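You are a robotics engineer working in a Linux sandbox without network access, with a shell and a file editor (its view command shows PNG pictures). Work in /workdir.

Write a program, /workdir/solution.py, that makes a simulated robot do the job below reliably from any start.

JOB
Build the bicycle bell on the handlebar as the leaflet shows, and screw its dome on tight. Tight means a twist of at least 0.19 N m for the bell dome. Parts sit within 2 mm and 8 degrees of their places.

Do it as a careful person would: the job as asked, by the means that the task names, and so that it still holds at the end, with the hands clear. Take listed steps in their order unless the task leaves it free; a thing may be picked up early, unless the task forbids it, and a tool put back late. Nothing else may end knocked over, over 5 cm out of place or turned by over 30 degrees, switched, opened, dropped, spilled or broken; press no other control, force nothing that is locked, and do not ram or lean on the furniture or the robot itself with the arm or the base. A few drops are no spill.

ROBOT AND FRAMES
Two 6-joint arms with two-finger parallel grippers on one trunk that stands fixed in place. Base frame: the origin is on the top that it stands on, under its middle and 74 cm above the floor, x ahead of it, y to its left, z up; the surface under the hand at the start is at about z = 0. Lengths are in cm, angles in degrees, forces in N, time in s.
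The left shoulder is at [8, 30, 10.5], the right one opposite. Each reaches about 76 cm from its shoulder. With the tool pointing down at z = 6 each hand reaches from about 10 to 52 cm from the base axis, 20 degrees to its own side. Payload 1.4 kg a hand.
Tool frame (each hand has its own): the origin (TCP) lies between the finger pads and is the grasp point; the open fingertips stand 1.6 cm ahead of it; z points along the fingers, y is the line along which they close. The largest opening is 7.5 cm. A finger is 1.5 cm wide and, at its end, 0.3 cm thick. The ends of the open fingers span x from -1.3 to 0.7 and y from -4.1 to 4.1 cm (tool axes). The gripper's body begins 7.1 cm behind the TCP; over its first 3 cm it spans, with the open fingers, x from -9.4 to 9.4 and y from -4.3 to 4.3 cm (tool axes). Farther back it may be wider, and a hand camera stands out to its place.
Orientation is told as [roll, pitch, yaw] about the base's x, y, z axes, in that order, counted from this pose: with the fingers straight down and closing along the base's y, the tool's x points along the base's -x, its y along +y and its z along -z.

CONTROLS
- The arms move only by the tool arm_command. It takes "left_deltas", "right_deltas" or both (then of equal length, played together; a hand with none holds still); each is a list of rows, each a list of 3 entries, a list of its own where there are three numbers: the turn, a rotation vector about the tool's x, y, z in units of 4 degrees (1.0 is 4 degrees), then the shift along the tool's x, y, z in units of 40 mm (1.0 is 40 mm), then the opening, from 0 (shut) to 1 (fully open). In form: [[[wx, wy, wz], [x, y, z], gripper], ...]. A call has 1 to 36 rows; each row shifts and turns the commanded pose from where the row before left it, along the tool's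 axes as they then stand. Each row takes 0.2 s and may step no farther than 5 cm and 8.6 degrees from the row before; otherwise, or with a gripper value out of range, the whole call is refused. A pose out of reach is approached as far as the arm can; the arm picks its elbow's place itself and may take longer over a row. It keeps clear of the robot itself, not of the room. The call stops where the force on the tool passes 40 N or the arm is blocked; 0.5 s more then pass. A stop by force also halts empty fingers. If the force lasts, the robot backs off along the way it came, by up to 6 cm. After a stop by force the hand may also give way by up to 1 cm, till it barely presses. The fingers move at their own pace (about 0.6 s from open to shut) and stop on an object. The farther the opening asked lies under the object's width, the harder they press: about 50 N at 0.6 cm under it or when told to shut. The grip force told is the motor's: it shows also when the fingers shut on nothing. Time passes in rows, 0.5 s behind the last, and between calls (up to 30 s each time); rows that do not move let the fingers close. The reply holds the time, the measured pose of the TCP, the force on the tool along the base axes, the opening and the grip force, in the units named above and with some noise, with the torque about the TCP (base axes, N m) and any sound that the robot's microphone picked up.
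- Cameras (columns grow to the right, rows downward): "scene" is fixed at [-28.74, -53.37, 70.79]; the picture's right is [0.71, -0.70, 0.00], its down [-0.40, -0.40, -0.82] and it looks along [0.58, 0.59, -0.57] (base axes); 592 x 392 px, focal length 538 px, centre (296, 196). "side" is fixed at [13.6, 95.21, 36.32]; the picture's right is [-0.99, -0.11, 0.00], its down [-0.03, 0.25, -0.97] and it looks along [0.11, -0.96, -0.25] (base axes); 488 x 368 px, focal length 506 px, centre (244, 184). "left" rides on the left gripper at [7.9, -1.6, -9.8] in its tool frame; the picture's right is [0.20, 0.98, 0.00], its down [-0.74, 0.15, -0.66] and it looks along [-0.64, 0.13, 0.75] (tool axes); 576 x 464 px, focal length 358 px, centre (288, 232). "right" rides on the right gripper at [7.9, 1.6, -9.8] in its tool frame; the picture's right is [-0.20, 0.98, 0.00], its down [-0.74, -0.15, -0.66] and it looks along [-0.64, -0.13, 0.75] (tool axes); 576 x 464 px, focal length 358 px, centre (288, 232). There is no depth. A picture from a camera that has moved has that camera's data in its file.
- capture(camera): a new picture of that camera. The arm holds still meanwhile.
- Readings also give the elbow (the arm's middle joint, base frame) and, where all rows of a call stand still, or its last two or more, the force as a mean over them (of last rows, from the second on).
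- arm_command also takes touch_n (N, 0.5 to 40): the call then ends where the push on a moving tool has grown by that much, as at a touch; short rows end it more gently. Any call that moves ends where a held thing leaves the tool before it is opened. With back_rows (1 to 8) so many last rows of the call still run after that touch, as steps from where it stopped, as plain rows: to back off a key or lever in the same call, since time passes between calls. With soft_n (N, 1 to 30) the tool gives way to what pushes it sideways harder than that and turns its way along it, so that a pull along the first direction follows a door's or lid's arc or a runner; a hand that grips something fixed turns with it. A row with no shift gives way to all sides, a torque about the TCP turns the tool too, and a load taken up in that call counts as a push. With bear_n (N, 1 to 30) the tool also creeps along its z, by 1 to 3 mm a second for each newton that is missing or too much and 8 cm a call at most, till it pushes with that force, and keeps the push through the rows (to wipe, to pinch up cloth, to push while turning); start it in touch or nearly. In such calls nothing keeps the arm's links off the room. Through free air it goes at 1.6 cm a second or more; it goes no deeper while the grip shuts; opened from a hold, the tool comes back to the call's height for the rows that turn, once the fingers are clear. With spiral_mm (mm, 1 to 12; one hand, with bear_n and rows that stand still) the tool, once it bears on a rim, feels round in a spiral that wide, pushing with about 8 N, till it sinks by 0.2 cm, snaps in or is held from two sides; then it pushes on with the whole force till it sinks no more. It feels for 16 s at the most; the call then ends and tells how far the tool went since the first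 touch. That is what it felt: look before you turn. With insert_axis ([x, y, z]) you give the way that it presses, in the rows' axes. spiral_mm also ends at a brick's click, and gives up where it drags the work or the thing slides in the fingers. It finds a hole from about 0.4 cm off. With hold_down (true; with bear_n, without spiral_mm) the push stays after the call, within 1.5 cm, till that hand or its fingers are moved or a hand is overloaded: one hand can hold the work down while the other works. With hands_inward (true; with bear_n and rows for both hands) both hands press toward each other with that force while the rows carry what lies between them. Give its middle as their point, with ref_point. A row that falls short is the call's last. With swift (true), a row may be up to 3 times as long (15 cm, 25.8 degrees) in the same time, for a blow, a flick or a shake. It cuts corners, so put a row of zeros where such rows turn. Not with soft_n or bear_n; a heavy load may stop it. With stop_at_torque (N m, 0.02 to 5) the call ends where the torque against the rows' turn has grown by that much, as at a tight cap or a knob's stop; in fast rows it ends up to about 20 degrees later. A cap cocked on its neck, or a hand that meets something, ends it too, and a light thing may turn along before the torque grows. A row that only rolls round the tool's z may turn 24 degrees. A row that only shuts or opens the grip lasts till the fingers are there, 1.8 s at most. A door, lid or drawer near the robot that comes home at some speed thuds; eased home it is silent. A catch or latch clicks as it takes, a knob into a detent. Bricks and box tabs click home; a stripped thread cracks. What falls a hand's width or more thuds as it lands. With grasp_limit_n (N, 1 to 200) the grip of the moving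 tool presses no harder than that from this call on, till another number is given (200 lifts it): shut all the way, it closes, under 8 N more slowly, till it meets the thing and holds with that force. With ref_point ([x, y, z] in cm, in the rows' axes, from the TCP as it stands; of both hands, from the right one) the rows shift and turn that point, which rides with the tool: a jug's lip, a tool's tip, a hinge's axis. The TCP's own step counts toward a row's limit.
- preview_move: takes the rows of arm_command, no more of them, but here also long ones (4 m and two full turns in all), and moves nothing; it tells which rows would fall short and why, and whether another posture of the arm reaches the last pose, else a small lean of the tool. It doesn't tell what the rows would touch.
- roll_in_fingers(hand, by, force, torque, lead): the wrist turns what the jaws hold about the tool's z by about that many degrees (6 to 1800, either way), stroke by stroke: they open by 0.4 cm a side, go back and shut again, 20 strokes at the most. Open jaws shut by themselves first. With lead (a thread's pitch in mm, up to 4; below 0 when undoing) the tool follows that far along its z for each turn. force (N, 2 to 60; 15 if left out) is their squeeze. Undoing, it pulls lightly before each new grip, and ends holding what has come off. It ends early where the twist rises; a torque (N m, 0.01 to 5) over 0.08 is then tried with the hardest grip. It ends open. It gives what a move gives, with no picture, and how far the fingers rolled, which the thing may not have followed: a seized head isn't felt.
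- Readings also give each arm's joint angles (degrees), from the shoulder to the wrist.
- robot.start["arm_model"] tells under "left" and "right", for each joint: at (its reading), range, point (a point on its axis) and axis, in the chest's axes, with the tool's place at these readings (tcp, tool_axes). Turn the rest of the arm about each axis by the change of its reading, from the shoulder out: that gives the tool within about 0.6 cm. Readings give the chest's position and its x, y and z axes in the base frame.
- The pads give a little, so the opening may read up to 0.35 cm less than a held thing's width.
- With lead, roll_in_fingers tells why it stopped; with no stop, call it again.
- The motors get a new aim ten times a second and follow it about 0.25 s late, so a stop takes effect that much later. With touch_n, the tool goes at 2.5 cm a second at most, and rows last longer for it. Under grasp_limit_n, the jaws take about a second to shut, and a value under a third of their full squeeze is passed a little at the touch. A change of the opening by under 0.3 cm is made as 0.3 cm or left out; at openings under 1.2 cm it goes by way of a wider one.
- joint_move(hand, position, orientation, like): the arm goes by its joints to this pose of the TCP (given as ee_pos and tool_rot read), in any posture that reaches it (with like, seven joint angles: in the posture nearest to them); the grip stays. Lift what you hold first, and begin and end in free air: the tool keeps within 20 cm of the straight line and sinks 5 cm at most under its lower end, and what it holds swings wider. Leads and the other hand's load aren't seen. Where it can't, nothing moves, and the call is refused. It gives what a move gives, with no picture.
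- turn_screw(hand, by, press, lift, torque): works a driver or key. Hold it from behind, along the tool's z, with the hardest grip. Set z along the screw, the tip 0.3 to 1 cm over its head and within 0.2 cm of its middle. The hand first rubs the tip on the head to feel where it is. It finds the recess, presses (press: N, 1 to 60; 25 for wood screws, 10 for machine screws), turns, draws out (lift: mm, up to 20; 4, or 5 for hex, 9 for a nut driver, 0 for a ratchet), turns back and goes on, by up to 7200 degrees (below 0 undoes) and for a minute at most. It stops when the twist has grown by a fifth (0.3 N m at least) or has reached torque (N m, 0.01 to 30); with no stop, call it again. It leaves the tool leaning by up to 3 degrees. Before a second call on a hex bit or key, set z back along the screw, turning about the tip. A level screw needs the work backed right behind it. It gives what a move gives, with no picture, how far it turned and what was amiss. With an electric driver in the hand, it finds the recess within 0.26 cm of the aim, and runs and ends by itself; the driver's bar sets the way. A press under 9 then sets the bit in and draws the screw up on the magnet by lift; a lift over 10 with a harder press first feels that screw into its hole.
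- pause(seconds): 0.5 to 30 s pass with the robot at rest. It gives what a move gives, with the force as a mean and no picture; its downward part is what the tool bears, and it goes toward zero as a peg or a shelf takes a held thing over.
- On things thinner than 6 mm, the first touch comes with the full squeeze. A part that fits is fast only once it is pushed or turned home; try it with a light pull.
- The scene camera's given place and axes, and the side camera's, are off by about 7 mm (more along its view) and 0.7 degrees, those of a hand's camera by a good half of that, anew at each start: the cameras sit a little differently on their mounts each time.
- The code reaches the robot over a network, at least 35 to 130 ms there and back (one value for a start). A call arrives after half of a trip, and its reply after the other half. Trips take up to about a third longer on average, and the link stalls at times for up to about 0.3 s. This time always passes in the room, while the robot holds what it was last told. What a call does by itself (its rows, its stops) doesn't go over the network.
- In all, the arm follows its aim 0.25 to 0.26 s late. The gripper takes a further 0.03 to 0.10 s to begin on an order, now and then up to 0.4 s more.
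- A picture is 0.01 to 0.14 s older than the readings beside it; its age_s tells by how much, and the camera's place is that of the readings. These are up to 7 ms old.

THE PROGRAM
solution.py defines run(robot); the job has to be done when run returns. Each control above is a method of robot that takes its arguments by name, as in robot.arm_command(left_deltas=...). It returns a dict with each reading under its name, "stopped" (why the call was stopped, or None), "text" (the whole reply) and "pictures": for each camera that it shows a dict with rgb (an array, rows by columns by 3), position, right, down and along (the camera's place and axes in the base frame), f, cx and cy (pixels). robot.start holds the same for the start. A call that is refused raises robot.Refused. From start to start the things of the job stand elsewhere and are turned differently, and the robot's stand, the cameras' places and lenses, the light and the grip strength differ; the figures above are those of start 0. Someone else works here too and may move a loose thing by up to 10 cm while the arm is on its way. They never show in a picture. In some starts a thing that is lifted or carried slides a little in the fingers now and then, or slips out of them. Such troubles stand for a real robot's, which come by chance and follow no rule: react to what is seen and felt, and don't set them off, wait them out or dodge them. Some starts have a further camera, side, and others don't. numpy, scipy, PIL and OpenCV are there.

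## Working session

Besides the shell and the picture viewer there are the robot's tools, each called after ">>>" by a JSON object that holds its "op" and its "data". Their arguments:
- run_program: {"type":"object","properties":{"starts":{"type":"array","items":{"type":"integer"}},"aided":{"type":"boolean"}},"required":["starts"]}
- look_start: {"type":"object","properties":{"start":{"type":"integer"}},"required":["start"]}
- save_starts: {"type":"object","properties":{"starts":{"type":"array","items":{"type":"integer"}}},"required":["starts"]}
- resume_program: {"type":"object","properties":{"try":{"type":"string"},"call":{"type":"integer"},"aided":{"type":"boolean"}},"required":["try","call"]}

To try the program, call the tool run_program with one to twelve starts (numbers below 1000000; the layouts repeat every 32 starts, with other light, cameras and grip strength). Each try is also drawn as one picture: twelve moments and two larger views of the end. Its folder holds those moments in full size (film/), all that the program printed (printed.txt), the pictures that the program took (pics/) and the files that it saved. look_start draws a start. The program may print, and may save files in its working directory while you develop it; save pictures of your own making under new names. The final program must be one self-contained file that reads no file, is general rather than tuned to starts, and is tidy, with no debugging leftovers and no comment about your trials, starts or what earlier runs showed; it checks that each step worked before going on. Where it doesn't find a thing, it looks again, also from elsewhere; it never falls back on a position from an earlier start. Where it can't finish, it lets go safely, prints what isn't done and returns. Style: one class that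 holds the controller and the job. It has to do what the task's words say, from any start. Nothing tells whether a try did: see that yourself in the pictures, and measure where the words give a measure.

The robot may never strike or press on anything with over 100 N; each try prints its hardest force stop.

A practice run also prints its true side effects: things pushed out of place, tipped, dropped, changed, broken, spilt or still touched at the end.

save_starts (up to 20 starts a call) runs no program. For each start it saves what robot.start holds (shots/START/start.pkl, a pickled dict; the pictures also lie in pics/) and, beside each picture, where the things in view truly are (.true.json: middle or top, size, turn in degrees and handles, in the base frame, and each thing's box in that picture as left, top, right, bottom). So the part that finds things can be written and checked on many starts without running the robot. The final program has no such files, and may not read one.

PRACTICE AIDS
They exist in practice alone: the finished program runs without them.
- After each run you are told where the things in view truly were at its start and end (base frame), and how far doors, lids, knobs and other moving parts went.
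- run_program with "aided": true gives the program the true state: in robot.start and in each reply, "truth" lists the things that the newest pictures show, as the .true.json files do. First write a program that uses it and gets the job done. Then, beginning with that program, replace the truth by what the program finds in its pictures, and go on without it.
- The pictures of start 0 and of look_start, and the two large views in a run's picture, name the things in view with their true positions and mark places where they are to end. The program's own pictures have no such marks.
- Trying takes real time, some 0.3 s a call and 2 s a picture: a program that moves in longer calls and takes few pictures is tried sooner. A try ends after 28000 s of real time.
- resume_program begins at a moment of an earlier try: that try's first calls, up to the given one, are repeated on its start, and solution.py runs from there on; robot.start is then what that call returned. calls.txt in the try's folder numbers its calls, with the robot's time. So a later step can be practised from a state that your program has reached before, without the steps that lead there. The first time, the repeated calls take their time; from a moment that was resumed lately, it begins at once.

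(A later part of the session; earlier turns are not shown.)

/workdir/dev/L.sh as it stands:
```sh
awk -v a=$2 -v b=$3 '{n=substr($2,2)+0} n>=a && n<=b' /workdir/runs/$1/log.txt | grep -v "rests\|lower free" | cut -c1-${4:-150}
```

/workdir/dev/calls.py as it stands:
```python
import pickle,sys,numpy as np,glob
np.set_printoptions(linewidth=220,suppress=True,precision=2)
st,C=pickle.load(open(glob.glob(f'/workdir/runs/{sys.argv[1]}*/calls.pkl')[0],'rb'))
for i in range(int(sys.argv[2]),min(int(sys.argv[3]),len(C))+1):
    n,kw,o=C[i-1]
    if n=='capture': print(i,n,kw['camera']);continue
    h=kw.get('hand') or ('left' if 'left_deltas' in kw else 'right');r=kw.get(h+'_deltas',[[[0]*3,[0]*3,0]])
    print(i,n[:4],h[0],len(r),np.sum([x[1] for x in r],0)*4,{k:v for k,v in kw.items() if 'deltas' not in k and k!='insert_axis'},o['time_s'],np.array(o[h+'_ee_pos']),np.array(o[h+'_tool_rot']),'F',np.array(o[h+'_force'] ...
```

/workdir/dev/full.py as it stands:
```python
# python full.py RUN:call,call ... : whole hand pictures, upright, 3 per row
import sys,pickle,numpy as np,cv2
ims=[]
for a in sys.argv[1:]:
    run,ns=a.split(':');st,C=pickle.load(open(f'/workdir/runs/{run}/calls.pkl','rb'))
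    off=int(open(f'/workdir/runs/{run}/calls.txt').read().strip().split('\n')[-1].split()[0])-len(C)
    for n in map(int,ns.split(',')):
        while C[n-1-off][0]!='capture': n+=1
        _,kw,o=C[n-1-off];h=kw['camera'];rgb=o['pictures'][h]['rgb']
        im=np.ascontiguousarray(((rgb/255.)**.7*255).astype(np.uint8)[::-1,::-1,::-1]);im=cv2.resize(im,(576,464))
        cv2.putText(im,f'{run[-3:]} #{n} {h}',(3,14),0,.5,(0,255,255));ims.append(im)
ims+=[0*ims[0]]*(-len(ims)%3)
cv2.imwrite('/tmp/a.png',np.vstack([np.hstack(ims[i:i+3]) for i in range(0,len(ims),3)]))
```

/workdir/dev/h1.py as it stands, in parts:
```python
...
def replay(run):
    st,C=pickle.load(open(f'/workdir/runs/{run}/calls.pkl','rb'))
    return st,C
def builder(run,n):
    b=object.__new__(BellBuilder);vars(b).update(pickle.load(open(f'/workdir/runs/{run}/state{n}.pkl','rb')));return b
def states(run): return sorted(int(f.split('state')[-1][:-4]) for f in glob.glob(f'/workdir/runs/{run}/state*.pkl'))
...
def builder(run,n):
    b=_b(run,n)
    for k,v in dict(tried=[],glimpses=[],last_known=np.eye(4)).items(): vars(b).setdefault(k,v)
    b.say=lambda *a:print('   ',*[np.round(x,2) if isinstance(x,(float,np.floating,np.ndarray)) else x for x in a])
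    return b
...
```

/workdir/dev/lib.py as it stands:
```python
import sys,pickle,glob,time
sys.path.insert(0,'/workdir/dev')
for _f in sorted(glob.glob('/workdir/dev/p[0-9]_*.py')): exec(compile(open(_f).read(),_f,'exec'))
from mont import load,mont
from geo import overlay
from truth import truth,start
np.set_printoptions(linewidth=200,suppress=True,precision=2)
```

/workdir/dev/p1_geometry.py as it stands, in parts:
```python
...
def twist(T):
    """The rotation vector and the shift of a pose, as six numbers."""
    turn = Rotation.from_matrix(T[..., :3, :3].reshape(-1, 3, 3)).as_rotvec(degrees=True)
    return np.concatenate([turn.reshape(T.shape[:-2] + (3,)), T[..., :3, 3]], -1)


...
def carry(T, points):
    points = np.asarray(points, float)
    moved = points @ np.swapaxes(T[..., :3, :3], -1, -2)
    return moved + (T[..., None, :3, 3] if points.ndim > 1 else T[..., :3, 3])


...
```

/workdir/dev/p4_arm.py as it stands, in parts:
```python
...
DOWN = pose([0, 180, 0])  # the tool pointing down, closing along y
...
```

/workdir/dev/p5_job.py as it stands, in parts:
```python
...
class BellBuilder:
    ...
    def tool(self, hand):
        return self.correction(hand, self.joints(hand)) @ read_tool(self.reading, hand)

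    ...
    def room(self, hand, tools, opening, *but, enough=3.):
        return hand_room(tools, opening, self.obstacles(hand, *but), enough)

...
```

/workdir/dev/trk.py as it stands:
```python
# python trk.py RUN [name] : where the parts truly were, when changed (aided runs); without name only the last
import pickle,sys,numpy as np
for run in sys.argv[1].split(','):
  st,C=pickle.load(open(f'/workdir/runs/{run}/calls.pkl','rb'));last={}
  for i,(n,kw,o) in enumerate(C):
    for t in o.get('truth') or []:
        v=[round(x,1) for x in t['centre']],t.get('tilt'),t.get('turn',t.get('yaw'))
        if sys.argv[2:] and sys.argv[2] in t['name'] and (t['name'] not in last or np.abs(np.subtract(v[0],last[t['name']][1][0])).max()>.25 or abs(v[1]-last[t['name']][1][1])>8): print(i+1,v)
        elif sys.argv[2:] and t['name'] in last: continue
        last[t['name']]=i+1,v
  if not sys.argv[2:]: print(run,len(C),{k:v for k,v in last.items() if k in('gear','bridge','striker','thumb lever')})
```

View /workdir/runs/051_start632/film.png

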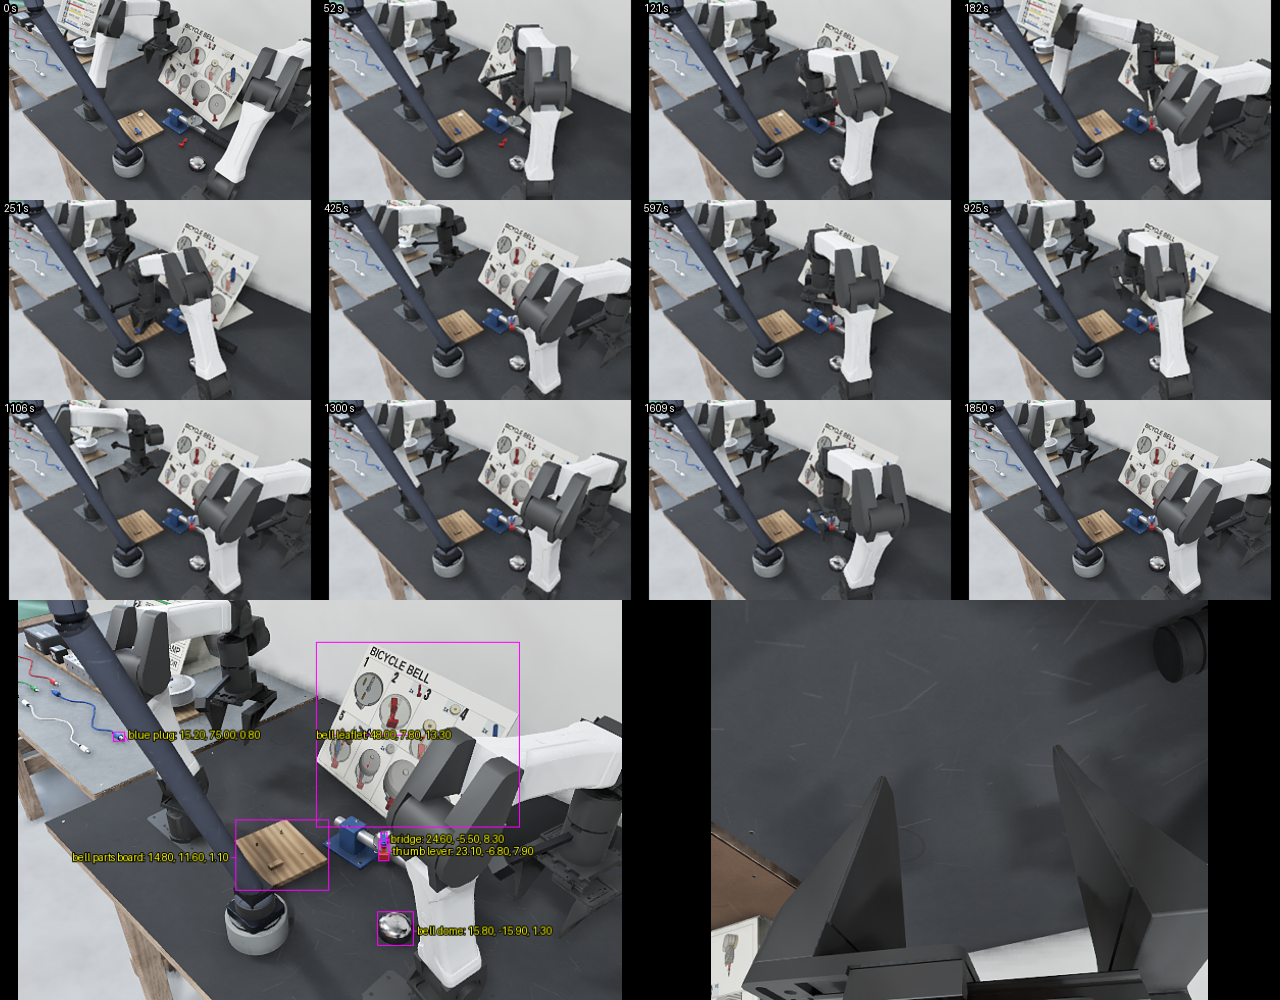

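```bash
cd /workdir/dev; python calls.py 051_start632 208 211 | cut -c1-330; grep -n capture ../runs/051_start632/calls.txt | awk -F'[: ]' '$2>=211 && $2<=262 {printf "%s ", $2}'; echo; python full.py 051_start632:213,221,224,250
```

```text
208 arm_ r 1 [0 0 0] {'grasp_limit_n': 200} 323.4 [29.22 -2.86  2.65] [-0.3 -0.9  2.1] F [-0.2  0.1 -0.2] T [0.   0.05 0.  ] 4.13 54.7 
209 arm_ r 5 [-0.04 -0.01 -3.5 ] {} 325.1 [29.2 -2.8  5.6] [-0.6 -0.6  2.1] F [-1.6 -1.4 -0.9] T [0.06 0.   0.01] 4.13 53.7 
210 arm_ r 36 [ -9.49  -5.9  -15.52] {} 332.6 [32.83 -6.99 20.59] [  9.5  -7.5 -16.7] F [2.  2.1 1.9] T [-0.04  0.01  0.  ] 3.14 0.0 stopped in row 30 (right hand): the held thing left the tool; the commanded pose is now the measured one
211 arm_ r 1 [0 0 0] {} 333.6 [32.84 -6.99 20.54] [  9.4  -7.4 -16.7] F [-2.1  0.5 -1.4] T [ 0.    0.01 -0.02] 3.74 0.1 
213 214 216 218 219 221 224 225 227 228 230 232 235 237 239 241 243 245 247 250 251 254 256 257 260 
```

```bash
cd /workdir/dev; cat p4_arm.py; cat h1.py
```

```text
# ----------------------------------------------------------------------------------------------- arms

HANDS = ('left', 'right')
JOINTS = [0, 1, 3, 4, 5, 6]  # the readings list a third joint that this arm doesn't have
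DOWN = pose([0, 180, 0])  # the tool pointing down, closing along y
TIP = 1.6  # from the TCP to the fingertips
WIDEST = 7.5
RISE = .8  # how far a hand goes straight up from a grasp before it draws back along its fingers


def read_tool(reading, hand):
    turn = Rotation.from_euler('xyz', reading[hand + '_tool_rot'], degrees=True).as_rotvec(degrees=True)
    return pose(turn, reading[hand + '_ee_pos']) @ DOWN


def partner(hand):
    return HANDS[hand == 'left']


def arm_model(start, hand):
    told = start['arm_model'][hand]
    chest = pose(shift=start['chest position'])
    chest[:3, :3] = np.transpose(start['chest axes'])
    home = pose(Rotation.from_matrix(np.transpose(told['tool_axes'])).as_rotvec(degrees=True), told['tcp'])
    points, lens = carry(chest, np.array(told['point'])[JOINTS]), picture(start['pictures'][hand])
    return NS(at=np.array(told['at'])[JOINTS], limits=np.array(told['range'])[JOINTS], home=chest @ home,
              points=points, axes=unit(np.array(told['axis'])[JOINTS] @ chest[:3, :3].T), foot=points[0] * [1, 1, 0],
              offsets=np.zeros(6), drift=np.eye(4), lens=lens, tinge=tinge_of(start['pictures'][hand]),
              mount=inv(read_tool(start, hand)) @ lens.T, opening=WIDEST, held=None, parked=False, balks=[])


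def forward(arm, q):
    """The tool's pose at these joint angles, how a degree of each joint nudges it, and the joints' places."""
    T, axes, points = np.eye(4), [], []
    for i, (axis, point) in enumerate(zip(arm.axes, arm.points)):
        T = T @ pose(shift=point) @ pose(np.multiply.outer(q[..., i] - arm.at[i], axis)) @ pose(shift=-point)
        axes.append(T[..., :3, :3] @ axis)
        points.append(carry(T, point))
    T, axes = T @ arm.home, np.stack(axes, -1)
    levers = T[..., :3, 3:] - np.stack(points, -1)
    return T, np.concatenate([axes, np.radians(np.cross(axes, levers, axis=-2))], -2), points


def body_room(arm, T, shoulder, elbow):
    """How far the hand and its camera, taken as two balls, keep from the arms' bases, the upper arm and the trunk."""
    spine = [(shoulder - Z * drop, 0) for drop in (2, 5, 8)]
    spine += [(shoulder + share * (elbow - shoulder), 1.8) for share in (.15, .3, .45, .6, .75)]
    spine += [(arm.foot * [1, -1, 1] + Z * z, -1.2) for z in (2, 5.5, 9)]
    spine += [([1.7 - .59 * z, 0, z], 0) for z in range(0, 24, 4)]
    balls = (carry(T, [-3.4, 0, -5.9]), 12.4), (carry(T, arm.mount[:3, 3] - 2 * Z), 8.6)
    return np.min([norm(middle - point, axis=-1) - radius + slimmer
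                   for (middle, radius), (point, slimmer) in product(balls, spine)], 0)


def inverse(arm, T):
    """Joint angles for these tool poses, elbow up, and how many degrees the arm has to spare there.

    It has none in a posture at which it has balked before.
    """
    q = np.tile(arm.at, T.shape[:-2] + (1,))
    bearing = heading(carry(T, [-4.4, 0, -12]) - arm.foot)
    q[..., 0] = bearing * arm.axes[0, 2]
    q[..., 5] = wrap(heading(T[..., :3, 1]) - 90 - bearing) * np.sign(arm.axes[5, 2])
    scale = np.array([.3, .3, .3, 1, 1, 1])
    for _ in range(12):
        reached, J, points = forward(arm, q)
        miss, J = gap(T, reached) * scale, J * scale[:, None]
        Jt = np.swapaxes(J, -1, -2)
        step = np.linalg.solve(Jt @ J + 1e-4 * np.eye(6), Jt @ miss[..., None])[..., 0]
        q = q + step / np.maximum(np.abs(step).max(-1, keepdims=True) / 30, 1)
    q[..., 5] = wrap(q[..., 5])
    read = q - arm.offsets
    spare = np.minimum(read - arm.limits[:, 0], arm.limits[:, 1] - read).min(-1)
    spare = np.minimum(spare, 4 * body_room(arm, T, *points[1:3]))
    for posture in arm.balks:
        spare = np.minimum(spare, norm((q - posture) * [1, 1, 1, .5, .5, .2], axis=-1) - 4)
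    return q, np.where(norm(miss, axis=-1) < .02, spare, -90)


def between(a, b, step, turn=7.):
    """Poses on the straight way from a to b, without a."""
    way = gap(b, a)
    count = int(np.ceil(max(norm(way[3:]) / step, norm(way[:3]) / turn, 1e-6)))
    return nudged(a, np.outer(np.arange(1, count + 1) / count, way))


def through(poses, step):
    """The same for a way through several poses."""
    return np.concatenate([between(a, b, step) for a, b in zip(poses, poses[1:])])


def backed(tool, distance):
    return tool @ pose(shift=-Z * distance)


def drawn(tool, distance):
    """The tool on its way back from a grasp."""
    return shifted(backed(tool, max(distance - RISE, 0)), Z * min(distance, RISE))


def hull_points(opening):
    """Points on the skin of the hand with its camera, in the tool frame."""
    fingers = []
    for z in np.r_[TIP:-2:-.3, -2:-7.2:-.85]:
        far, thick = (np.interp(z, FINGER[:, 0], column) for column in FINGER[:, 1:].T)
        pad = opening / 2 + .047 * (TIP - z)
        for share in np.linspace(0, 1, 3 + int(-far / .4) if z > -2 else 4):
            x, back = far + share * (.57 - far), pad + thick * share + min(thick, .45) * (1 - share)
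            fingers += [(x, side * y, z) for side in (1, -1) for y in (pad, back)]
    body = [*product((-9.4, -6, -2.5, 1), (-4.6, 0, 4.6), (-7.1, -10)), *product((6.5, 9.4), (-3, 3), (-8.8, -12)),
            *[(x, y, z) for z in (-14, -19, -24) for x, y in arc(5, count=8, at=(-4.4, 0))]]
    return np.array(fingers + body)


def clearance(points, placed, enough=3., margin=0.):
    """How far each stack of points keeps from the placed shapes, beyond its margins; more than enough isn't told."""
    least = np.full(points.shape[:-1], float(enough))
    for body, T in placed:
        local = carry(inv(T), points)
        for solid in body.solids:
            near = ((local > solid.corners.min(0) - enough) & (local < solid.corners.max(0) + enough)).all(-1)
            least[near] = np.minimum(least[near], (local[near] @ solid.normals.T - solid.offsets).max(-1))
    return (least - margin).min(-1)


def hand_room(tools, opening, placed, enough=3.):
    """How far a hand in these poses keeps from the placed shapes, beyond a margin that grows from the fingertips."""
    points, flat = hull_points(opening), tools.reshape(-1, 4, 4)
    margins = np.interp(TIP - points[:, 2], (0, 1, 3, 8), (0, .2, .25, .7))
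    batches = np.array_split(flat, len(flat) // 100 + 1)
    room = [clearance(carry(batch, points), placed, enough, margins) for batch in batches]
    return np.concatenate(room).reshape(tools.shape[:-2])


def whole_hand(tool, opening):
    """A hand with its wrist and camera, as placed shapes."""
    wrist = shape(prism(oblong(10.4, 5.6), -13, -6.5, 'plain', step=9), disc(6.5, -30, -13, 'plain', (-4.4, 0), step=9))
    return [(finger_shape(opening), tool), (wrist, tool)]


# ---------------------------------------------------------------------------------------------- parts

def grasps(name, *kinds):
    """The ways to hold a part: the tool's poses in its frame, the widths, and whether it can be seated so.

    Each kind tells the width, the point that is pinched, how far the fingertips pass it, and the yaws and tilts.
    """
    found = []
    for kind, (width, point, depth, yaws, tilts) in enumerate(kinds):
        tools = np.array([pose(Z * yaw, point) @ pose(Y * tilt) @ DOWN @ pose(shift=[-.06, 0, depth - TIP])
                          for yaw, tilt in product(yaws, tilts)])
        free = clearance(carry(tools, hull_points(width + .3)), [(SHAPES[name], np.eye(4))]) > 0
        found += [(T, width, kind) for T in tools[free]]
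    tools, widths, kind = map(np.array, zip(*found))
    return NS(tools=tools, widths=widths, seats=kind == 0)


def takeovers(name, giving, width):
    """The grasps by which a second hand can take a part that is held so, their widths, and how awkward they are."""
    part = PARTS[name]
    steep = angle(part.grasps.tools[:, :3, 2], -Z) < 17
    tools = pose(np.outer(part.alike, Z))[:, None] @ backed(part.grasps.tools[steep], -.15)
    tools, widths = tools.reshape(-1, 4, 4), np.tile(part.grasps.widths[steep], len(part.alike))
    giver, room = whole_hand(giving, width + RELEASE), np.zeros(len(tools))
    for taken in set(widths):
        room[widths == taken] = np.min([hand_room(backed(tools[widths == taken], back), taken + SLACK, giver, 1.2)
                                        for back in (-.3, 2)], 0)
    return tools, widths, np.exp(np.minimum((.15 - room) / .25, 20))


SLACK, NEAR, RELEASE = 1., .75, .45  # how much wider than a part the fingers open: to take it, on the bell, to leave it
STEEP, ROUND = range(-16, 17, 4), range(-180, 180, 10)
ANY_YAW, BOTH_WAYS = range(0, 360, 15), (0, 180)
TURNING = ('lever', 'striker')  # these spin on their pins, and have to point a certain way

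# The parts in the leaflet's order: the seat on the bell, the height at which the part meets its pin,
# how well its edges have to match there, the yaws that make no difference, and the grasps.
PARTS = {
    'lever': NS(
        seat=pose(Z * (PIN_LINE + 180), [*LEVER_PIN, 0]), entry=PIN_TOP, match=.3, alike=(0,), grasps=grasps(
            'lever', (.89, (0, 0, .62), .24, ANY_YAW, STEEP[::2]), (1.68, (2.57, -.18, .7), .3, (-4, 176), ROUND),
            *[(.59, (2.57, y - .18, .85), .15, (86, 266), ROUND) for y in (-.5, .5)])),
    'gear': NS(
        seat=pose(shift=[*GEAR_PIN, 0]), entry=PIN_TOP, match=.45, alike=ANY_YAW, grasps=grasps(
            'gear', (1.86, (0, 0, .65), .35, (0,), STEEP), (1.86, (0, 0, .62), .2, (0,), ROUND),
            (.78, (0, 0, .2), .15, (0,), ROUND))),
    'bridge': NS(
        seat=pose(Z * PIN_LINE, [*(LEVER_PIN + GEAR_PIN) / 2, .8]), entry=PIN_TOP, match=.6, alike=BOTH_WAYS,
        grasps=grasps('bridge', (3.52, (0, 0, .3), .2, (90,), STEEP), (3.52, (0, 0, .21), .15, (90,), ROUND),
                      (.92, (0, 0, .3), .2, (0,), STEEP), (.92, (1.1, 0, .21), .15, BOTH_WAYS, ROUND))),
    'striker': NS(
        seat=pose(Z * 90, [0, 0, .4]), entry=POST_TOP, match=.42, alike=BOTH_WAYS, grasps=grasps(
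            'striker', (4.29, (0, 0, 1.29), .55, (90,), STEEP), (4.29, (0, 0, 1.25), .25, (90,), ROUND),
            (1.16, (0, 0, 1.06), .3, (0,), ROUND), (1.25, (1.52, 0, 1.2), .3, (-25, 0, 25, 155, 180, 205), ROUND),
            (.78, (0, 0, .15), .25, range(0, 180, 45), ROUND))),
    'dome': NS(
        seat=pose(shift=[0, 0, .8]), entry=1.25, match=.2, alike=ANY_YAW, grasps=grasps(
            'dome', (2 * DOME_RADIUS, (0, 0, .9), .5, (0,), (0,)), (2 * DOME_RADIUS, (0, 0, .5), .3, (0,), ROUND))),
}
# free-depth scatter of holds in logged runs
from lib import *
import os
def replay(run):
    st,C=pickle.load(open(f'/workdir/runs/{run}/calls.pkl','rb'))
    return st,C
def builder(run,n):
    b=object.__new__(BellBuilder);vars(b).update(pickle.load(open(f'/workdir/runs/{run}/state{n}.pkl','rb')));return b
def states(run): return sorted(int(f.split('state')[-1][:-4]) for f in glob.glob(f'/workdir/runs/{run}/state*.pkl'))
def pic_at(b,C,n):
    _,kw,o=C[n-1];h=kw['camera'];k=n-1
    while C[k][0] in('capture','preview_move'): k-=1
    b.reading=C[k][2];b.robot=NS(capture=lambda camera:o,show=lambda *a:None,say=lambda *a:None);p=b.look(h);p.rgb=o['pictures'][h]['rgb'];return p
_b=builder
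def builder(run,n):
    b=_b(run,n)
    for k,v in dict(tried=[],glimpses=[],last_known=np.eye(4)).items(): vars(b).setdefault(k,v)
    b.say=lambda *a:print('   ',*[np.round(x,2) if isinstance(x,(float,np.floating,np.ndarray)) else x for x in a])
    return b
_b2=builder
def builder(run,n):
    b=_b2(run,n)
    if not hasattr(b.arms['left'],'tinge'):
        st=replay(run)[0]
        for h in HANDS: b.arms[h].tinge=tinge_of(st['pictures'][h])
    return b
_b3=builder
def builder(run,n):
    b=_b3(run,n)
    for a in b.arms.values(): vars(a).setdefault('balks',[])
    return b
```

View /tmp/a.png

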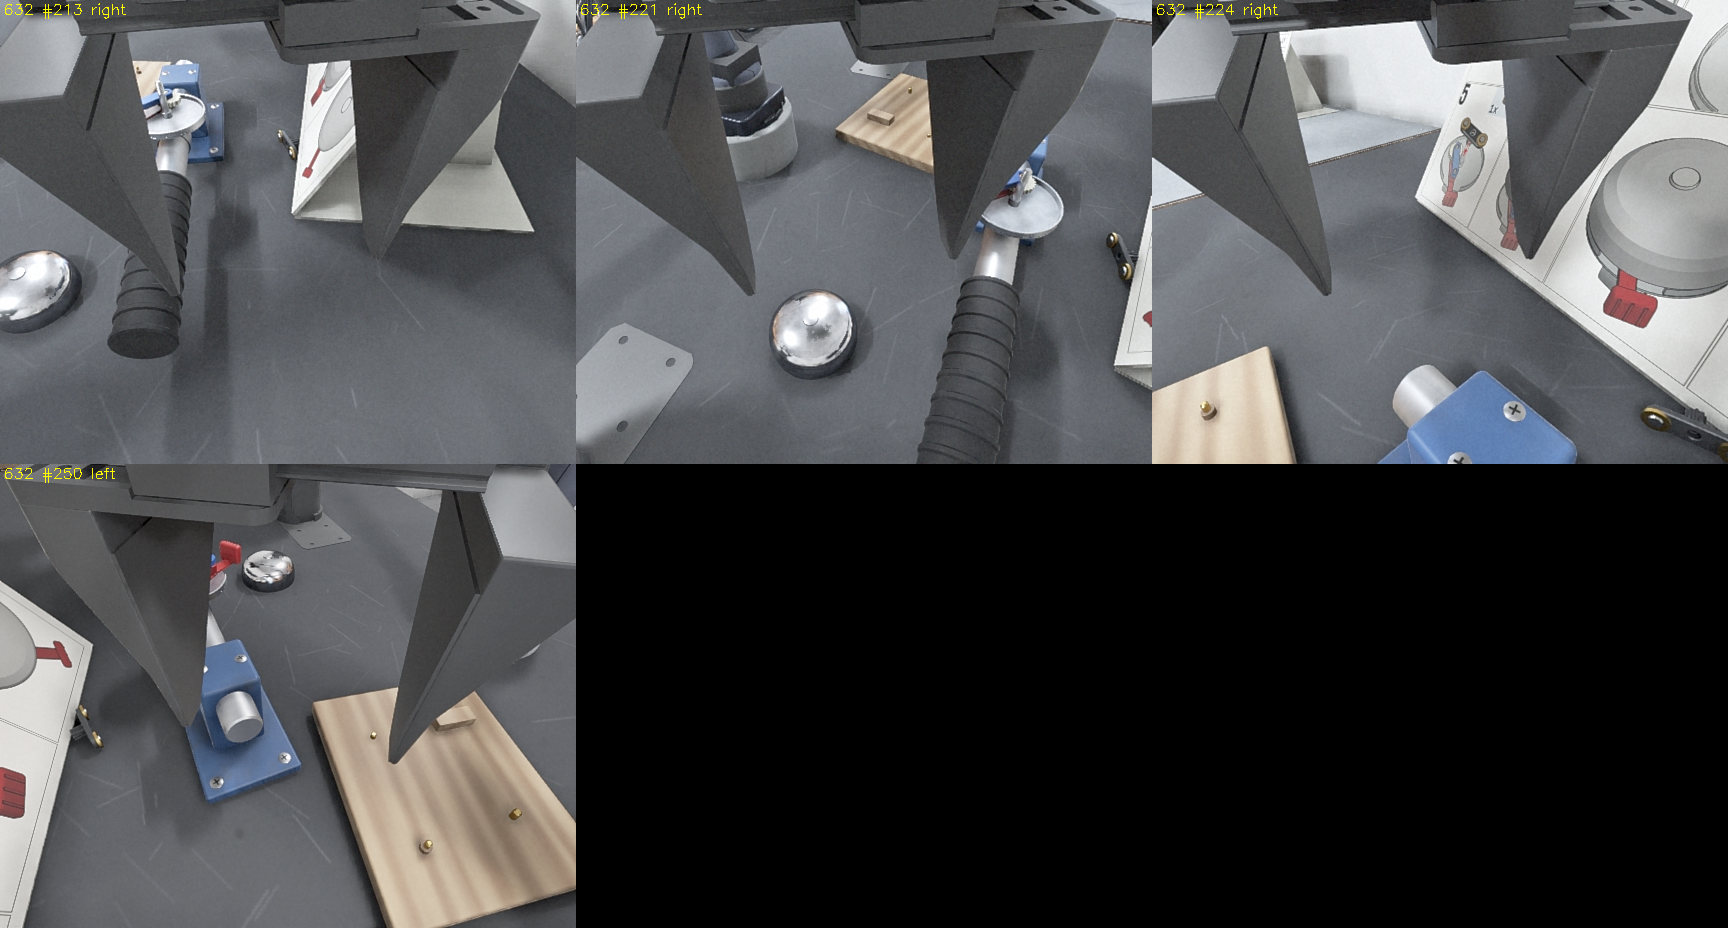

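```bash
cd /workdir/dev; sh L.sh 051_start627 170 260 190 | grep -v "anchor\|rests" | head -60; python trk.py 051_start627 bridge | tail -14;  python trk.py 051_start627 gear | tail -3
```

```text
 253.1 #173 grip 3.4 52.7
 253.1 #173 off [ 0.    0.16  0.   -0.11 -0.    0.02]
 260.0 #178 hold bridge [0.87 0.9 ] [-0.05 -0.56  0.62 -0.04  0.02 -0.  ] TRUE dz 0.16 free 0.03 tilt 1
 260.0 #178 line up 3.3 [ 0.35 -0.08  0.92  0.08 -0.03 -0.  ]
 265.3 #184 hold bridge [0.81 0.84] [-0.03 -0.62  0.35  0.01  0.   -0.  ] TRUE dz 0.16 free 0.21 tilt 1
 265.3 #184 line up 1.68 [ 0.37  1.07  0.66 -0.08 -0.07 -0.02]
 269.4 #189 hold bridge [0.8  0.83] [-0.04 -0.54 -0.03 -0.   -0.   -0.  ] TRUE dz 0.13 free 0.22 tilt 2
 269.4 #189 line up 1.68 [ 0.07  0.52 -0.19 -0.16 -0.   -0.1 ]
 272.6 #193 hold bridge [0.84 0.86] [-0.03 -0.49 -0.12 -0.01  0.   -0.  ] TRUE dz 0.13 free 0.12 tilt 2
 272.6 #193 line up 1.68 [ 0.55  0.87 -0.09  0.06 -0.01  0.05]
 277.4 #198 lower bears [ 0.28 -0.02  0.02  0.08 -0.   -0.19] 0.46 3.6
 278.3 #200 hold bridge [0.85 0.86] [-0.02 -0.27 -0.04  0.    0.   -0.  ] TRUE dz 0.15 free 0.19 tilt 3
 278.3 #200 home? [ 0.65  0.59 -0.16  0.14 -0.11 -0.21]
 279.9 #201 release 0.9 [0.3 0.3 0.3 0.3 0.3]
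 281.8 #202 == check bridge
 281.8 #203 inspect bridge 0.64 0.34 [-0.81 -0.06 -1.83 -0.    0.02 -0.51] 0.67
 286.7 #205 inspect bridge 0.26 0.96 [-2.96 -2.61 -9.45 -0.01  0.05  0.3 ] 0.29
 293.2 #207 inspect bridge 0.52 0.32 [-0.82  0.1  -3.65  0.    0.02 -0.51] 0.81
 296.2 #209 inspect bridge 0.56 0.34 [-0.71  0.05 -1.81  0.    0.02 -0.52] 0.77
 299.2 #211 inspect bridge 0.62 0.33 [-0.62 -0.08 -2.39 -0.    0.02 -0.42] 0.62
 299.2 #211 TROUBLE the bridge is not on its pin
 300.6 #213 inspect bridge 0.61 0.33 [-0.63 -0.08 -2.15 -0.    0.02 -0.43] 0.63
 300.6 #213 astray bridge 0.63 1.0 [-20.22  -7.07  43.87  -1.31   0.75   1.25]
 300.6 #213 == take_off bridge
 300.6 #213 plan bridge left stop 1 total 1.07 efforts 0.5 0.56 pick [-17.2  -15.55 -88.83  30.07  11.35  10.  ] put [  0.    -0.   -91.48  30.08  10.37   9.8 ] w 3.52
 305.4 #215 hover bridge [  0.34   0.41 -16.2   -3.52   2.15   0.    -0.06   0.02] 0.92 [-16.21  -3.44   3.08   0.05  -0.1   -0.06]
 305.4 #215 plan bridge left stop 1 total 1.93 efforts 1.36 0.56 pick [-31.51  26.9   88.88  29.98  11.77   9.77] put [  0.    -0.   -91.48  30.08  10.37   9.8 ] w 3.52
 313.1 #217 hover bridge [ 0.88  0.89 -1.14  1.02 -0.24 -0.   -0.01 -0.07] 1.0 [-0.13  0.02 -2.7  -0.01 -0.06 -0.04]
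 313.1 #217 no touch
 316.5 #219 close bridge [0.83 0.84] 1.0 [-0.06 -0.03 -0.33 -0.12 -0.18 -0.  ]
 316.5 #219 true TRUE dz -0.21 free -0.10 tilt 39
 321.6 #224 grip 3.4 43.4
 321.6 #224 off [ 0.    0.04  0.    0.02 -0.   -0.09]
 331.1 #227 hold bridge [0.9  0.91] [ 0.01 -0.34  0.32  0.02 -0.01 -0.  ] TRUE dz -0.19 free 0.00 tilt 3
 336.0 #232 lower bears [ 0.06  0.18  0.06 -0.   -0.07 -0.3 ] 0.29 4.6
 337.9 #234 release 0.9 [0.3 0.3 0.3 0.3 0.3]
 339.6 #235 == check gear
 339.6 #236 inspect gear 0.76 0.19 [0.15 0.66 0.12 0.   0.   0.06] 0.58
 339.6 #236 == check lever
 339.6 #237 inspect lever 0.63 0.68 [-2.16 -5.75 -0.74  0.   -0.01  0.1 ] 0.71
 339.6 #237 == advance bridge
 339.6 #237 plan bridge left stop 1 total 1.05 efforts 0.49 0.56 pick [  0.    -0.   -45.06  14.56   5.05   1.7 ] put [  0.    -0.   -91.48  30.08  10.37   9.8 ] w 3.52
 343.7 #239 hover bridge [ 0.89  0.91 -0.33 -1.14  0.25 -0.04  0.03  0.11] 1.0 [-0.03 -0.28  0.44  0.03 -0.2   0.11]
 351.7 #246 lower bears [ 0.2   0.04 -0.08 -0.04  0.04 -0.25] 0.27 4.2
 352.5 #247 touch [ 0.   0.  -0.1] -0.25 drift [ 0.    0.    0.    0.    0.   -0.11]
 353.8 #249 close bridge [0.89 0.91] 1.0 [-0.09 -0.04 -0.22 -0.19  0.16 -0.  ]
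 353.8 #249 true TRUE dz 0.01 free -0.06 tilt 0
 360.8 #257 grip 3.38 52.4
 360.8 #257 off [-0.    0.18  0.    0.08 -0.   -0.07]
234 ([15.7, 5.5, 0.2], 0, 44.0)
258 ([15.6, 5.5, 3.3], 0, 44.0)
259 ([30.8, 10.6, 11.7], 1, -2.0)
260 ([31.0, 10.6, 10.7], 1, -2.0)
262 ([31.0, 10.9, 9.1], 1, -2.0)
263 ([31.1, 10.6, 9.1], 1, -2.0)
264 ([31.3, 10.3, 8.9], 1, -2.0)
274 ([31.0, 10.3, 8.7], 1, -1.0)
279 ([31.1, 10.3, 9.0], 0, -1.0)
285 ([31.2, 10.6, 9.2], 1, -1.0)
291 ([31.2, 10.3, 9.3], 1, -2.0)
300 ([31.1, 10.5, 9.0], 2, -2.0)
301 ([31.1, 10.5, 8.7], 2, -2.0)
304 ([31.1, 10.5, 8.2], 2, -1.0)
142 ([32.5, 10.5, 7.7], 3, 132.0)
418 ([32.4, 10.5, 7.7], 12, 132.0)
462 ([32.5, 10.5, 7.6], 0, 131.0)
```

```bash
cd /workdir/dev; sh L.sh 051_start617 400 460 190 | grep -v "anchor\|rests" | head -40; echo; sh L.sh 051_start634 265 360 190 | grep -v "anchor\|rests\|inspect" | head -60
```

```text
 643.2 #400 inspect striker 0.67 0.92 [-0.65 -1.13  0.33 -0.01  0.    0.07] 0.67
 643.2 #400 == check lever
 643.2 #401 inspect lever 0.76 0.68 [ 1.14 -2.56  1.56 -0.02 -0.02  0.11] 0.74
 643.2 #401 == advance dome
 643.2 #401 plan dome right stop 1 total 0.56 efforts 0.14 0.43 pick [  2.07   5.76 -18.83  19.56  -0.31   2.29] put [  0.     0.   151.71  31.22 -10.29  10.1 ] w 5.76
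 652.1 #403 hover dome [ 0.47  0.48  0.28  1.75 -1.74 -0.02  0.   -0.01] 1.0 [ 0.55  1.3  -0.99  0.13 -0.03 -0.18]
 659.4 #409 lower bears [-0.33  0.24  0.06 -0.03 -0.08 -0.48] 0.19 3.6
 660.2 #410 touch [-1.    0.5  -0.63] -0.48 drift [0.   0.   0.   0.   0.   0.25]
 671.1 #419 lower bears [-0.15  0.01 -0.08 -0.03 -0.02 -0.45] 0.37 3.8
 672.0 #420 touch [-3.5   1.   -0.63] -0.45 drift [0.   0.   0.   0.   0.   0.25]
 676.2 #423 close dome [0.43 0.5 ] 1.0 [ 0.97  0.44 -2.4   0.01  0.12 -0.  ]
 676.2 #423 true TRUE dz -0.19 free -0.29 tilt 0
 679.2 #426 lower bears [ 0.21 -0.09 -0.19 -0.05  0.02 -0.32] 0.38 3.7
 680.0 #427 TROUBLE a finger has come down on something by the dome
 689.3 #431 spotted dome 0.48 1.0 [ 0.4   0.97  3.77 18.94  0.61 -0.05]
 689.3 #431 == check bridge
 693.4 #434 inspect bridge 0.89 0.6 [-0.59  0.71 -1.44  0.01  0.   -0.01] 0.9
 693.4 #434 == check striker
 693.4 #435 inspect striker 0.72 0.96 [-0.72 -2.02 -0.02 -0.01  0.    0.11] 0.72
 693.4 #435 == check lever
 693.4 #436 inspect lever 0.62 0.58 [ 1.9  -2.37  2.64  0.    0.01  0.04] 0.67
 693.4 #436 == advance dome
 693.4 #436 plan dome right stop 1 total 0.54 efforts 0.11 0.43 pick [  0.     0.   -26.23  19.01   0.56   2.  ] put [  0.     0.   151.71  31.22 -10.29  10.1 ] w 5.76
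 704.5 #438 hover dome [ 0.34  0.34 -0.85 -0.15  0.61  0.02 -0.03 -0.04] 1.0 [-1.26  0.45 -4.19  0.68 -1.01 -0.16]
 712.9 #446 lower bears [-0.07 -0.07  0.06 -0.01 -0.1  -0.4 ] 0.44 5.6
 713.6 #447 touch [ 0.    0.   -0.39] -0.4 drift [0.   0.   0.   0.   0.   0.15]
 723.1 #455 lower bears [-0.15 -0.03  0.16  0.02 -0.05 -0.32] 0.24 3.8
 723.9 #456 touch [-2.5   1.   -0.39] -0.32 drift [0.   0.   0.   0.   0.   0.15]
 727.9 #459 close dome [0.58 0.65] 1.0 [ 0.3   0.86 -1.7   0.03  0.11 -0.01]
 727.9 #459 true TRUE dz 0.03 free -0.13 tilt 0

 351.0 #265 release 0.0 [-0.05 -0.05 -0.05 -0.05 -0.05]
 352.8 #266 == check bridge
 352.8 #267 == check lever
 352.8 #268 == advance striker
 352.8 #268 plan striker right stop 1 total 0.46 efforts 0.18 0.28 pick [  1.19  -3.88  34.17  20.86 -13.92   2.35] put [  0.06  -4.     1.72  30.95 -15.27  10.04] w 4.29
 361.6 #270 hover striker [ 0.84  0.84 -0.26  0.93  0.2  -0.04 -0.01  0.03] 1.0 [-0.66  0.82 -1.34  0.08  0.34  0.07]
 370.6 #274 lower bears [-0.02  0.05  0.02 -0.06 -0.02 -1.3 ] 0.21 8.7
 371.4 #275 touch [ 0.   0.  -0.7] -1.3 drift [ 0.    0.    0.    0.    0.   -0.09]
 382.4 #285 lower bears [ 0.01  0.26 -0.07 -0.04 -0.08  0.04] 0.33 5.4
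 383.2 #286 touch [ 0.5  2.5 -0.7] 0.04 drift [ 0.    0.    0.    0.    0.   -0.09]
 387.3 #289 close striker [0.69 0.71] 1.0 [-0.28  0.26 -0.02 -0.01  0.05 -0.  ]
 387.3 #289 true TRUE dz -0.01 free 0.01 tilt 0
 389.6 #291 lower bears [-0.08 -0.02 -0.11 -0.02  0.05 -0.65] 0.21 5.9
 390.4 #292 TROUBLE a finger has come down on something by the striker
 395.8 #296 spotted striker 0.86 1.0 [ -0.05   0.07 -56.63  20.84 -13.77   0.23]
 395.8 #296 == check bridge
 395.8 #297 == check lever
 395.8 #298 == advance striker
 395.8 #298 plan striker right stop 1 total 1.14 efforts 0.86 0.28 pick [  1.16  -3.89  33.36  20.94 -13.72   2.34] put [  0.06  -4.     1.72  30.95 -15.27  10.04] w 4.29
 402.2 #300 hover striker [ 0.82  0.83 -0.49  0.68 -0.03 -0.03 -0.02  0.03] 1.0 [-0.7   0.5  -0.75  0.    0.13  0.1 ]
 410.7 #304 lower bears [-0.12  0.2   0.09 -0.   -0.05 -1.3 ] 0.2 8.1
 411.5 #305 touch [ 0.    0.   -0.71] -1.3 drift [ 0.    0.    0.    0.    0.   -0.09]
 423.5 #316 lower bears [-0.24  0.09 -0.01 -0.   -0.04  0.05] 0.22 4.2
 424.3 #317 touch [ 0.5   2.5  -0.71] 0.05 drift [ 0.    0.    0.    0.    0.   -0.09]
 428.4 #320 close striker [0.66 0.67] 1.0 [-0.34 -0.08  0.17  0.13  0.09  0.  ]
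 428.4 #320 true TRUE dz -0.04 free 0.10 tilt 0
 431.6 #323 lower bears [-0.24  0.15 -0.01 -0.   -0.07 -0.63] 0.41 5.7
 432.4 #324 TROUBLE a finger has come down on something by the striker
 438.6 #328 spotted striker 0.83 1.0 [  0.56  -1.05 122.41  20.62 -13.45   0.35]
 438.6 #328 == check bridge
 438.6 #329 == check lever
 438.6 #330 == advance striker
 438.6 #330 plan striker right stop 19 total 1.61 efforts 0.11 0.11 pick [  0.    -0.   122.41  19.95 -12.19   2.5 ] put [  0.     0.   -30.    21.87  -6.29   2.5 ] w 1.25
 453.7 #332 hover striker [ 0.66  0.7  -3.34 -0.34 -0.36  0.03 -0.19  0.28] 1.0 [-0.43 -0.39  0.91  0.11 -0.02  0.24]
 466.6 #341 lower bears [-0.04 -0.13  0.21 -0.07 -0.01  0.13] 0.34 5.0
 467.4 #342 touch [ 0.    0.   -0.91] 0.13 drift [ 0.    0.    0.    0.    0.   -0.23]
 469.0 #344 close striker [0.68 0.68] 1.0 [ 0.14 -0.06  0.06  0.01  0.02  0.  ]
 469.0 #344 true TRUE dz -0.03 free 0.29 tilt 0
 475.2 #351 grip 1.14 36.8
 475.2 #351 off [ 0.   -0.18  0.   -0.03 -0.   -0.16]
 483.0 #354 hold striker [0.68 0.68] [-0.11  0.39 -0.74 -0.07 -0.01 -0.  ] TRUE dz -0.03 free 0.00 tilt 0
```

```bash
cd /workdir/dev; python calls.py 051_start634 270 292 | cut -c1-200 | grep -v capture | sed -n '1,6p;17,24p'; cat p2_shapes.py; python full.py 051_start634:270,289
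```

```text
271 arm_ r 5 [-0.17  0.19  2.46] {} 367.6 [ 21.1  -14.92   3.87] [-2.8 -2.4 32.7] F [-0.6  0.3 -0.5] T [-0.04  0.02 -0.02] 5.28 0.1 
272 arm_ r 1 [-0.09  0.03  0.01] {} 368.5 [ 21.08 -14.88   3.86] [-2.6 -2.5 32.5] F [-0.3 -0.1 -1.1] T [-0.04 -0.01 -0.04] 5.28 0.1 
273 arm_ r 3 [-0.07  0.04  1.2 ] {} 369.8 [ 21.25 -14.82   3.18] [-2.7 -2.7 32.5] F [-2.8 -0.6  7.2] T [-0.01 -0.77 -0.06] 5.26 0.0 
274 arm_ r 1 [0.04 0.02 0.22] {} 370.6 [ 21.25 -14.81   3.17] [-2.7 -2.7 32.5] F [-2.2 -0.7  8.7] T [-0.05 -0.83 -0.05] 5.26 0.1 
275 arm_ r 1 [-0.   -0.01 -0.11] {} 371.4 [ 21.26 -14.81   3.17] [-2.8 -2.9 32.5] F [-2.9  1.7  6.8] T [-0.02 -0.56 -0.01] 5.26 0.0 
276 arm_ r 7 [ 0.13 -0.11 -2.9 ] {} 373.4 [ 21.05 -14.99   5.01] [-3.1 -2.6 32.7] F [ 1.6  0.4 -0.2] T [ 0.   -0.04  0.  ] 5.28 0.0 
287 arm_ r 10 [ 1.9  -2.02 -4.21] {} 385.9 [ 21.02 -14.89   5.56] [-2.8 -2.7 32.3] F [ 0.1  1.  -0.2] T [-0.02 -0.01  0.01] 5.28 0.0 
288 arm_ r 4 [-0.06  0.04  1.74] {} 387.3 [ 21.08 -14.93   4.14] [-2.8 -2.6 32.4] F [ 0.5 -0.2 -0.1] T [-0.02 -0.01 -0.01] 5.28 0.0 
290 arm_ r 3 [-0.14  0.13  1.01] {} 388.8 [ 21.2  -14.82   3.19] [-2.7 -2.3 32.6] F [-1.2  0.   3.9] T [-0.01 -0.5  -0.06] 5.28 0.0 
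291 arm_ r 1 [-0.    0.03  0.22] {} 389.6 [ 21.21 -14.82   3.18] [-2.7 -2.3 32.6] F [-2.7 -0.6  5.9] T [-0.02 -0.59 -0.04] 5.28 0.0 
292 arm_ r 1 [-0.   -0.01 -0.11] {} 390.4 [ 21.16 -14.78   3.2 ] [-2.7 -2.3 32.7] F [-0.9  0.7  2.1] T [-0.11 -0.18  0.05] 5.28 0.2 

TABLE_TO_FLOOR = 7.3  # height of the bell base's floor over the table
LEVER_PIN, GEAR_PIN, PIN_TOP, POST_TOP = np.array([-1.905, -.405]), np.array([0, 1.36]), 1.23, 2.7
PIN_LINE = heading(GEAR_PIN - LEVER_PIN)
STANDS = {'gear': (4, 3, 1.6), 'bridge': (3.5, 2.8, 2.)}  # where these parts are served, from the board's middle
BOARD_TOP = 1.2
DOME_RADIUS = 2.88
LEAFLET_LEAN = 28
BENCH = 36, 54  # how far the hands may go from the bell: across the handlebar, where a wall stands, and along it


def bell_shape():
    """The bell's base on its handlebar and bracket; the origin is the middle of its floor, y points to the bracket."""
    bracket, along_bar = pose(shift=[0, 8.55, 0]), pose([-90, 0, 0], [0, 0, -2.23])
    rim = np.r_[arc(2.81, -134, 166, 40), arc(2.69, 166, -134, 40)]
    return shape(
        disc(2.81, -.1, 0, 'plain', trust=.5), disc(2.4, -.4, 0, 'plain', trust=0., step=1),
        prism(rim, 0, .33, 'plain', kind='trim', step=.15),
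        *[lathe([(.18, 0), (.18, PIN_TOP - .07), (.11, PIN_TOP)], 'brass', at, trust=2.)
          for at in (LEVER_PIN, GEAR_PIN)],
        disc(.36, 0, .4, 'plain'), lathe([(.23, .4), (.23, POST_TOP - .08), (.15, POST_TOP)], 'plain', trust=2.),
        prism(oblong(3, 5), -TABLE_TO_FLOOR, -6.47, 'blue', T=bracket, trust=.3, step=.25),
        prism(oblong(1.74, 1.83), -6.47, -.64, 'blue', T=bracket, trust=.3, step=.25),
        *[disc(.42, -6.47, -6.45, 'plain', (x, y), T=bracket, kind='trim', step=.2)
          for x, y in product((-2.33, 2.33), (-4.13, 4.13))],
        *[disc(.35, -.64, -.62, 'plain', (x, 0), T=bracket, kind='trim', step=.2) for x in (-1.2, 1.2)],
        disc(1.11, -6, 12.47, 'plain', T=along_bar, trust=.5, step=.25),
        disc(1.7, -18, -6, 'plain', T=along_bar, trust=0., step=9))


def lever_shape():
    """The origin is the bottom of the hub's hole, x points to the thumb pad."""
    bend = pose([0, 0, -4])
    pad = [(oblong(.294 - cut, .838 - cut, .13 - cut, (2.58, 0)), z)
           for cut, z in ((.07, .07), (0, .14), (0, 1.3), (.07, 1.37))]
    return shape(prism(np.array([(-2.16, -.5), (0, -.44), (0, .44), (-2.16, .5)]), 0, .2, 'red'),
                 prism(oblong(1.2, .35, at=(1.2, 0)), 0, .2, 'red', T=bend), loft(pad, 'red', T=bend),
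                 disc(.43, 0, .75, 'red'), bore(.213, 0, .75))


def bridge_shape():
    """Its edges are rounded, so that only its outline and its holes show clearly."""
    layers = [(oblong(1.76 - cut, .46 - cut, .46 - cut), z) for cut, z in ((.03, 0), (0, .03), (0, .4), (.03, .43))]
    return shape(loft(layers, 'blue'), *[bore(.22, 0, .43, (x, 0)) for x in (-1.3, 1.3)])


def striker_shape():
    weights = [body for x in (-1.52, 1.52) for body in (disc(.625, 1.23, 1.35, 'brass', (x, 0), trust=2.),
                                                        disc(.29, 1.35, 1.44, 'plain', (x, 0)))]
    return shape(prism(oblong(1.985, .58, .58), .96, 1.16, 'plain'), disc(.39, 0, .96, 'plain'),
                 bore(.255, 0, 1.16), *weights)


def dome_shape():
    def profile(count):
        return [(DOME_RADIUS, 0), *(arc(1, 0, 81, count) ** .74 * [DOME_RADIUS, 1.7] + [0, .87])]

    return shape(lathe(profile(4), 'plain', trust=0., step=1), lathe(profile(22), 'plain', kind='mirror', step=.25),
                 disc(.47, 2.53, 2.62, 'plain', trust=2.), bore(DOME_RADIUS - .14, 0, .87, step=.25))


def board_shape():
    stands = [disc(.55, BOARD_TOP, 1.6, 'plain', at, trust=0., step=1) for at in product((-3.7, 3.7), (-2.9, 2.9))]
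    return shape(prism(oblong(7.5, 6.2), 0, BOARD_TOP, 'wood', step=.3), *stands)


def leaflet_shape():
    """Drawn a little too large; the origin is the middle of its front foot, x points away from the reader."""
    top = oblong(1.5, 23.5, at=(26.5 * np.tan(np.radians(LEAFLET_LEAN)), 0))
    return shape(loft([(oblong(11, 23.5, at=(9.65, 0)), 0), (top, 27.5)], 'bright', step=9))


FINGER = np.array([(-7.1, -9.4, 2.4), (-5.8, -6.9, 2.2), (-4.2, -5.41, 1.77), (-2.9, -4.43, 1.3), (-1.6, -3.39, .81),
                   (-.6, -2.55, .56), (.2, -1.87, .48), (1, -1.09, .37), (1.6, -.44, .29)])  # z, far edge, thickness


def finger_shape(opening, T=np.eye(4)):
    """Both fingers and the palm of a tool at T, as they show; they touch a little farther out."""
    bodies = [prism(oblong(4.5, 5, at=(-4.1, 0)), -10, -7.1, 'plain', T=T, trust=0., step=9)]
    for side in (1, -1):
        layers = []
        for z, far, thick in FINGER:
            near, pad = .564 + .013 * (1.6 - z), opening / 2 - .012 + .047 * (1.6 - z)
            outline = np.array([(far, pad), (near, pad), (near, pad + thick), (far, pad + min(thick, .45))])
            layers.append(((outline * [1, side])[::side], z - .12))
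        for pair in zip(layers, layers[1:]):
            body = loft(pair, 'plain', T=T, step=.12)
            lengthwise, at_tip = np.abs(unit(body.runs) @ T[:3, 2]) > .3, carry(inv(T), body.points)[:, 2] > 1.47
            body.trust *= lengthwise & (pair[0][1] > -4.5) | at_tip
            bodies.append(body)
    return shape(*bodies)


SHAPES = {
    'bell': bell_shape(), 'board': board_shape(), 'leaflet': leaflet_shape(), 'lever': lever_shape(),
    'gear': shape(disc(.95, .5, .8, 'ivory'), disc(.39, 0, .5, 'plain', trust=.5), bore(.206, 0, .8, trust=3.)),
    'bridge': bridge_shape(), 'striker': striker_shape(), 'dome': dome_shape(),
}

# How a thing is spotted: the paint and the area of its patch, how far from the patch its anchor may be,
# the yaws that look different, the ways it may lie (roll and pitch), and how well its edges have to match.
UPRIGHT = (0, 0)
LOOKS = {
    'bell': NS(paint='blue', area=(12, 200), anchor=(0, 8.55, -4.3), span=3, yaws=360, rests=[UPRIGHT], match=.25),
    'board': NS(paint='wood', area=(50, 400), anchor=(0, 0, 1.2), span=4, yaws=180, rests=[UPRIGHT], match=.6),
    'lever': NS(paint='red', area=(1, 12), anchor=(.6, 0, .4), span=1, yaws=360,
                rests=[UPRIGHT, (90, -6), (-90, -2), (180, -12)], match=.5),
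    'gear': NS(paint='ivory', area=(.6, 5), anchor=(0, 0, .7), span=.5, yaws=1,
               rests=[UPRIGHT, (42, 0), (90, 0), (180, 0)], match=.5),
    'bridge': NS(paint='blue', area=(.8, 7), anchor=(0, 0, .3), span=.7, yaws=180,
                 rests=[UPRIGHT, (90, 0)], match=.6),
    'striker': NS(paint='brass', area=(.02, 3), anchor=(1.52, 0, 1.3), span=.8, yaws=360,
                  rests=[UPRIGHT, (0, 31), (79, 0), (180, 0)], match=.45),
    'dome': NS(paint='ivory', area=(2, 40), anchor=(0, 0, 1.5), span=1.8, yaws=1,
               rests=[UPRIGHT, (180, 0)], match=.3),
}


def due_match(name, T):
    """How well a part's edges have to match in this pose; upside down, the striker is as grey as the table."""
    return LOOKS[name].match * (.75 if name == 'striker' and T[2, 2] < -.5 else 1)


def lying(name, rest, floor=0.):
    """A thing's pose when it lies in this way on a floor of this height."""
    T = pose(Y * rest[1]) @ pose(X * rest[0])
    return shifted(T, Z * (floor - carry(T, SHAPES[name].corners)[:, 2].min()))


def in_hand(body):
    """A shape as it looks between the fingers, which shade its ivory and fill its mirror."""
    paint = np.where(body.paint == PAINTS.index('ivory'), 0, body.paint)
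    return NS(**{**vars(body), 'paint': paint, 'mirror': np.zeros_like(body.mirror)})
```

```bash
cd /workdir/dev; ls ../runs/051_start634/film; python - <<'E'
from h1 import *
b=builder('051_start634',[s for s in states('051_start634') if s<=268][-1]); st,C=replay('051_start634')
b.reading=C[273][2]
T=b.tool('right'); print(twist(T@inv(DOWN)))
for n,p in dict(post=(0,0,2.7),gearpin=(0,1.36,1.23),leverpin=(-1.9,-.4,1.23)).items():
    print(n, carry(inv(T)@b.places['bell'],np.array(p,float)))
L=b.places['lever']; print('pad',carry(inv(T)@L,np.array([[2.58,.8,1.37],[2.58,-1,1.37]])))
print(b.room('right',T,5.28,'striker'), b.places['bell'][:3,3])
E
```

```text
00_0s.png
01_37s.png
02_91s.png
03_134s.png
04_171s.png
05_213s.png
06_266s.png
07_332s.png
08_411s.png
09_537s.png
10_664s.png
11_814s.png
[  1.25  -4.88  32.95  21.13 -13.49   2.86]
post [-7.87 -6.87 -6.46]
gearpin [-8.44 -5.71 -4.94]
leverpin [-5.92 -6.23 -5.16]
pad [[-3.56 -7.53 -5.5 ]
 [-3.2  -5.76 -5.54]]
0.6554152570561689 [ 30.97 -15.27   7.3 ]
```

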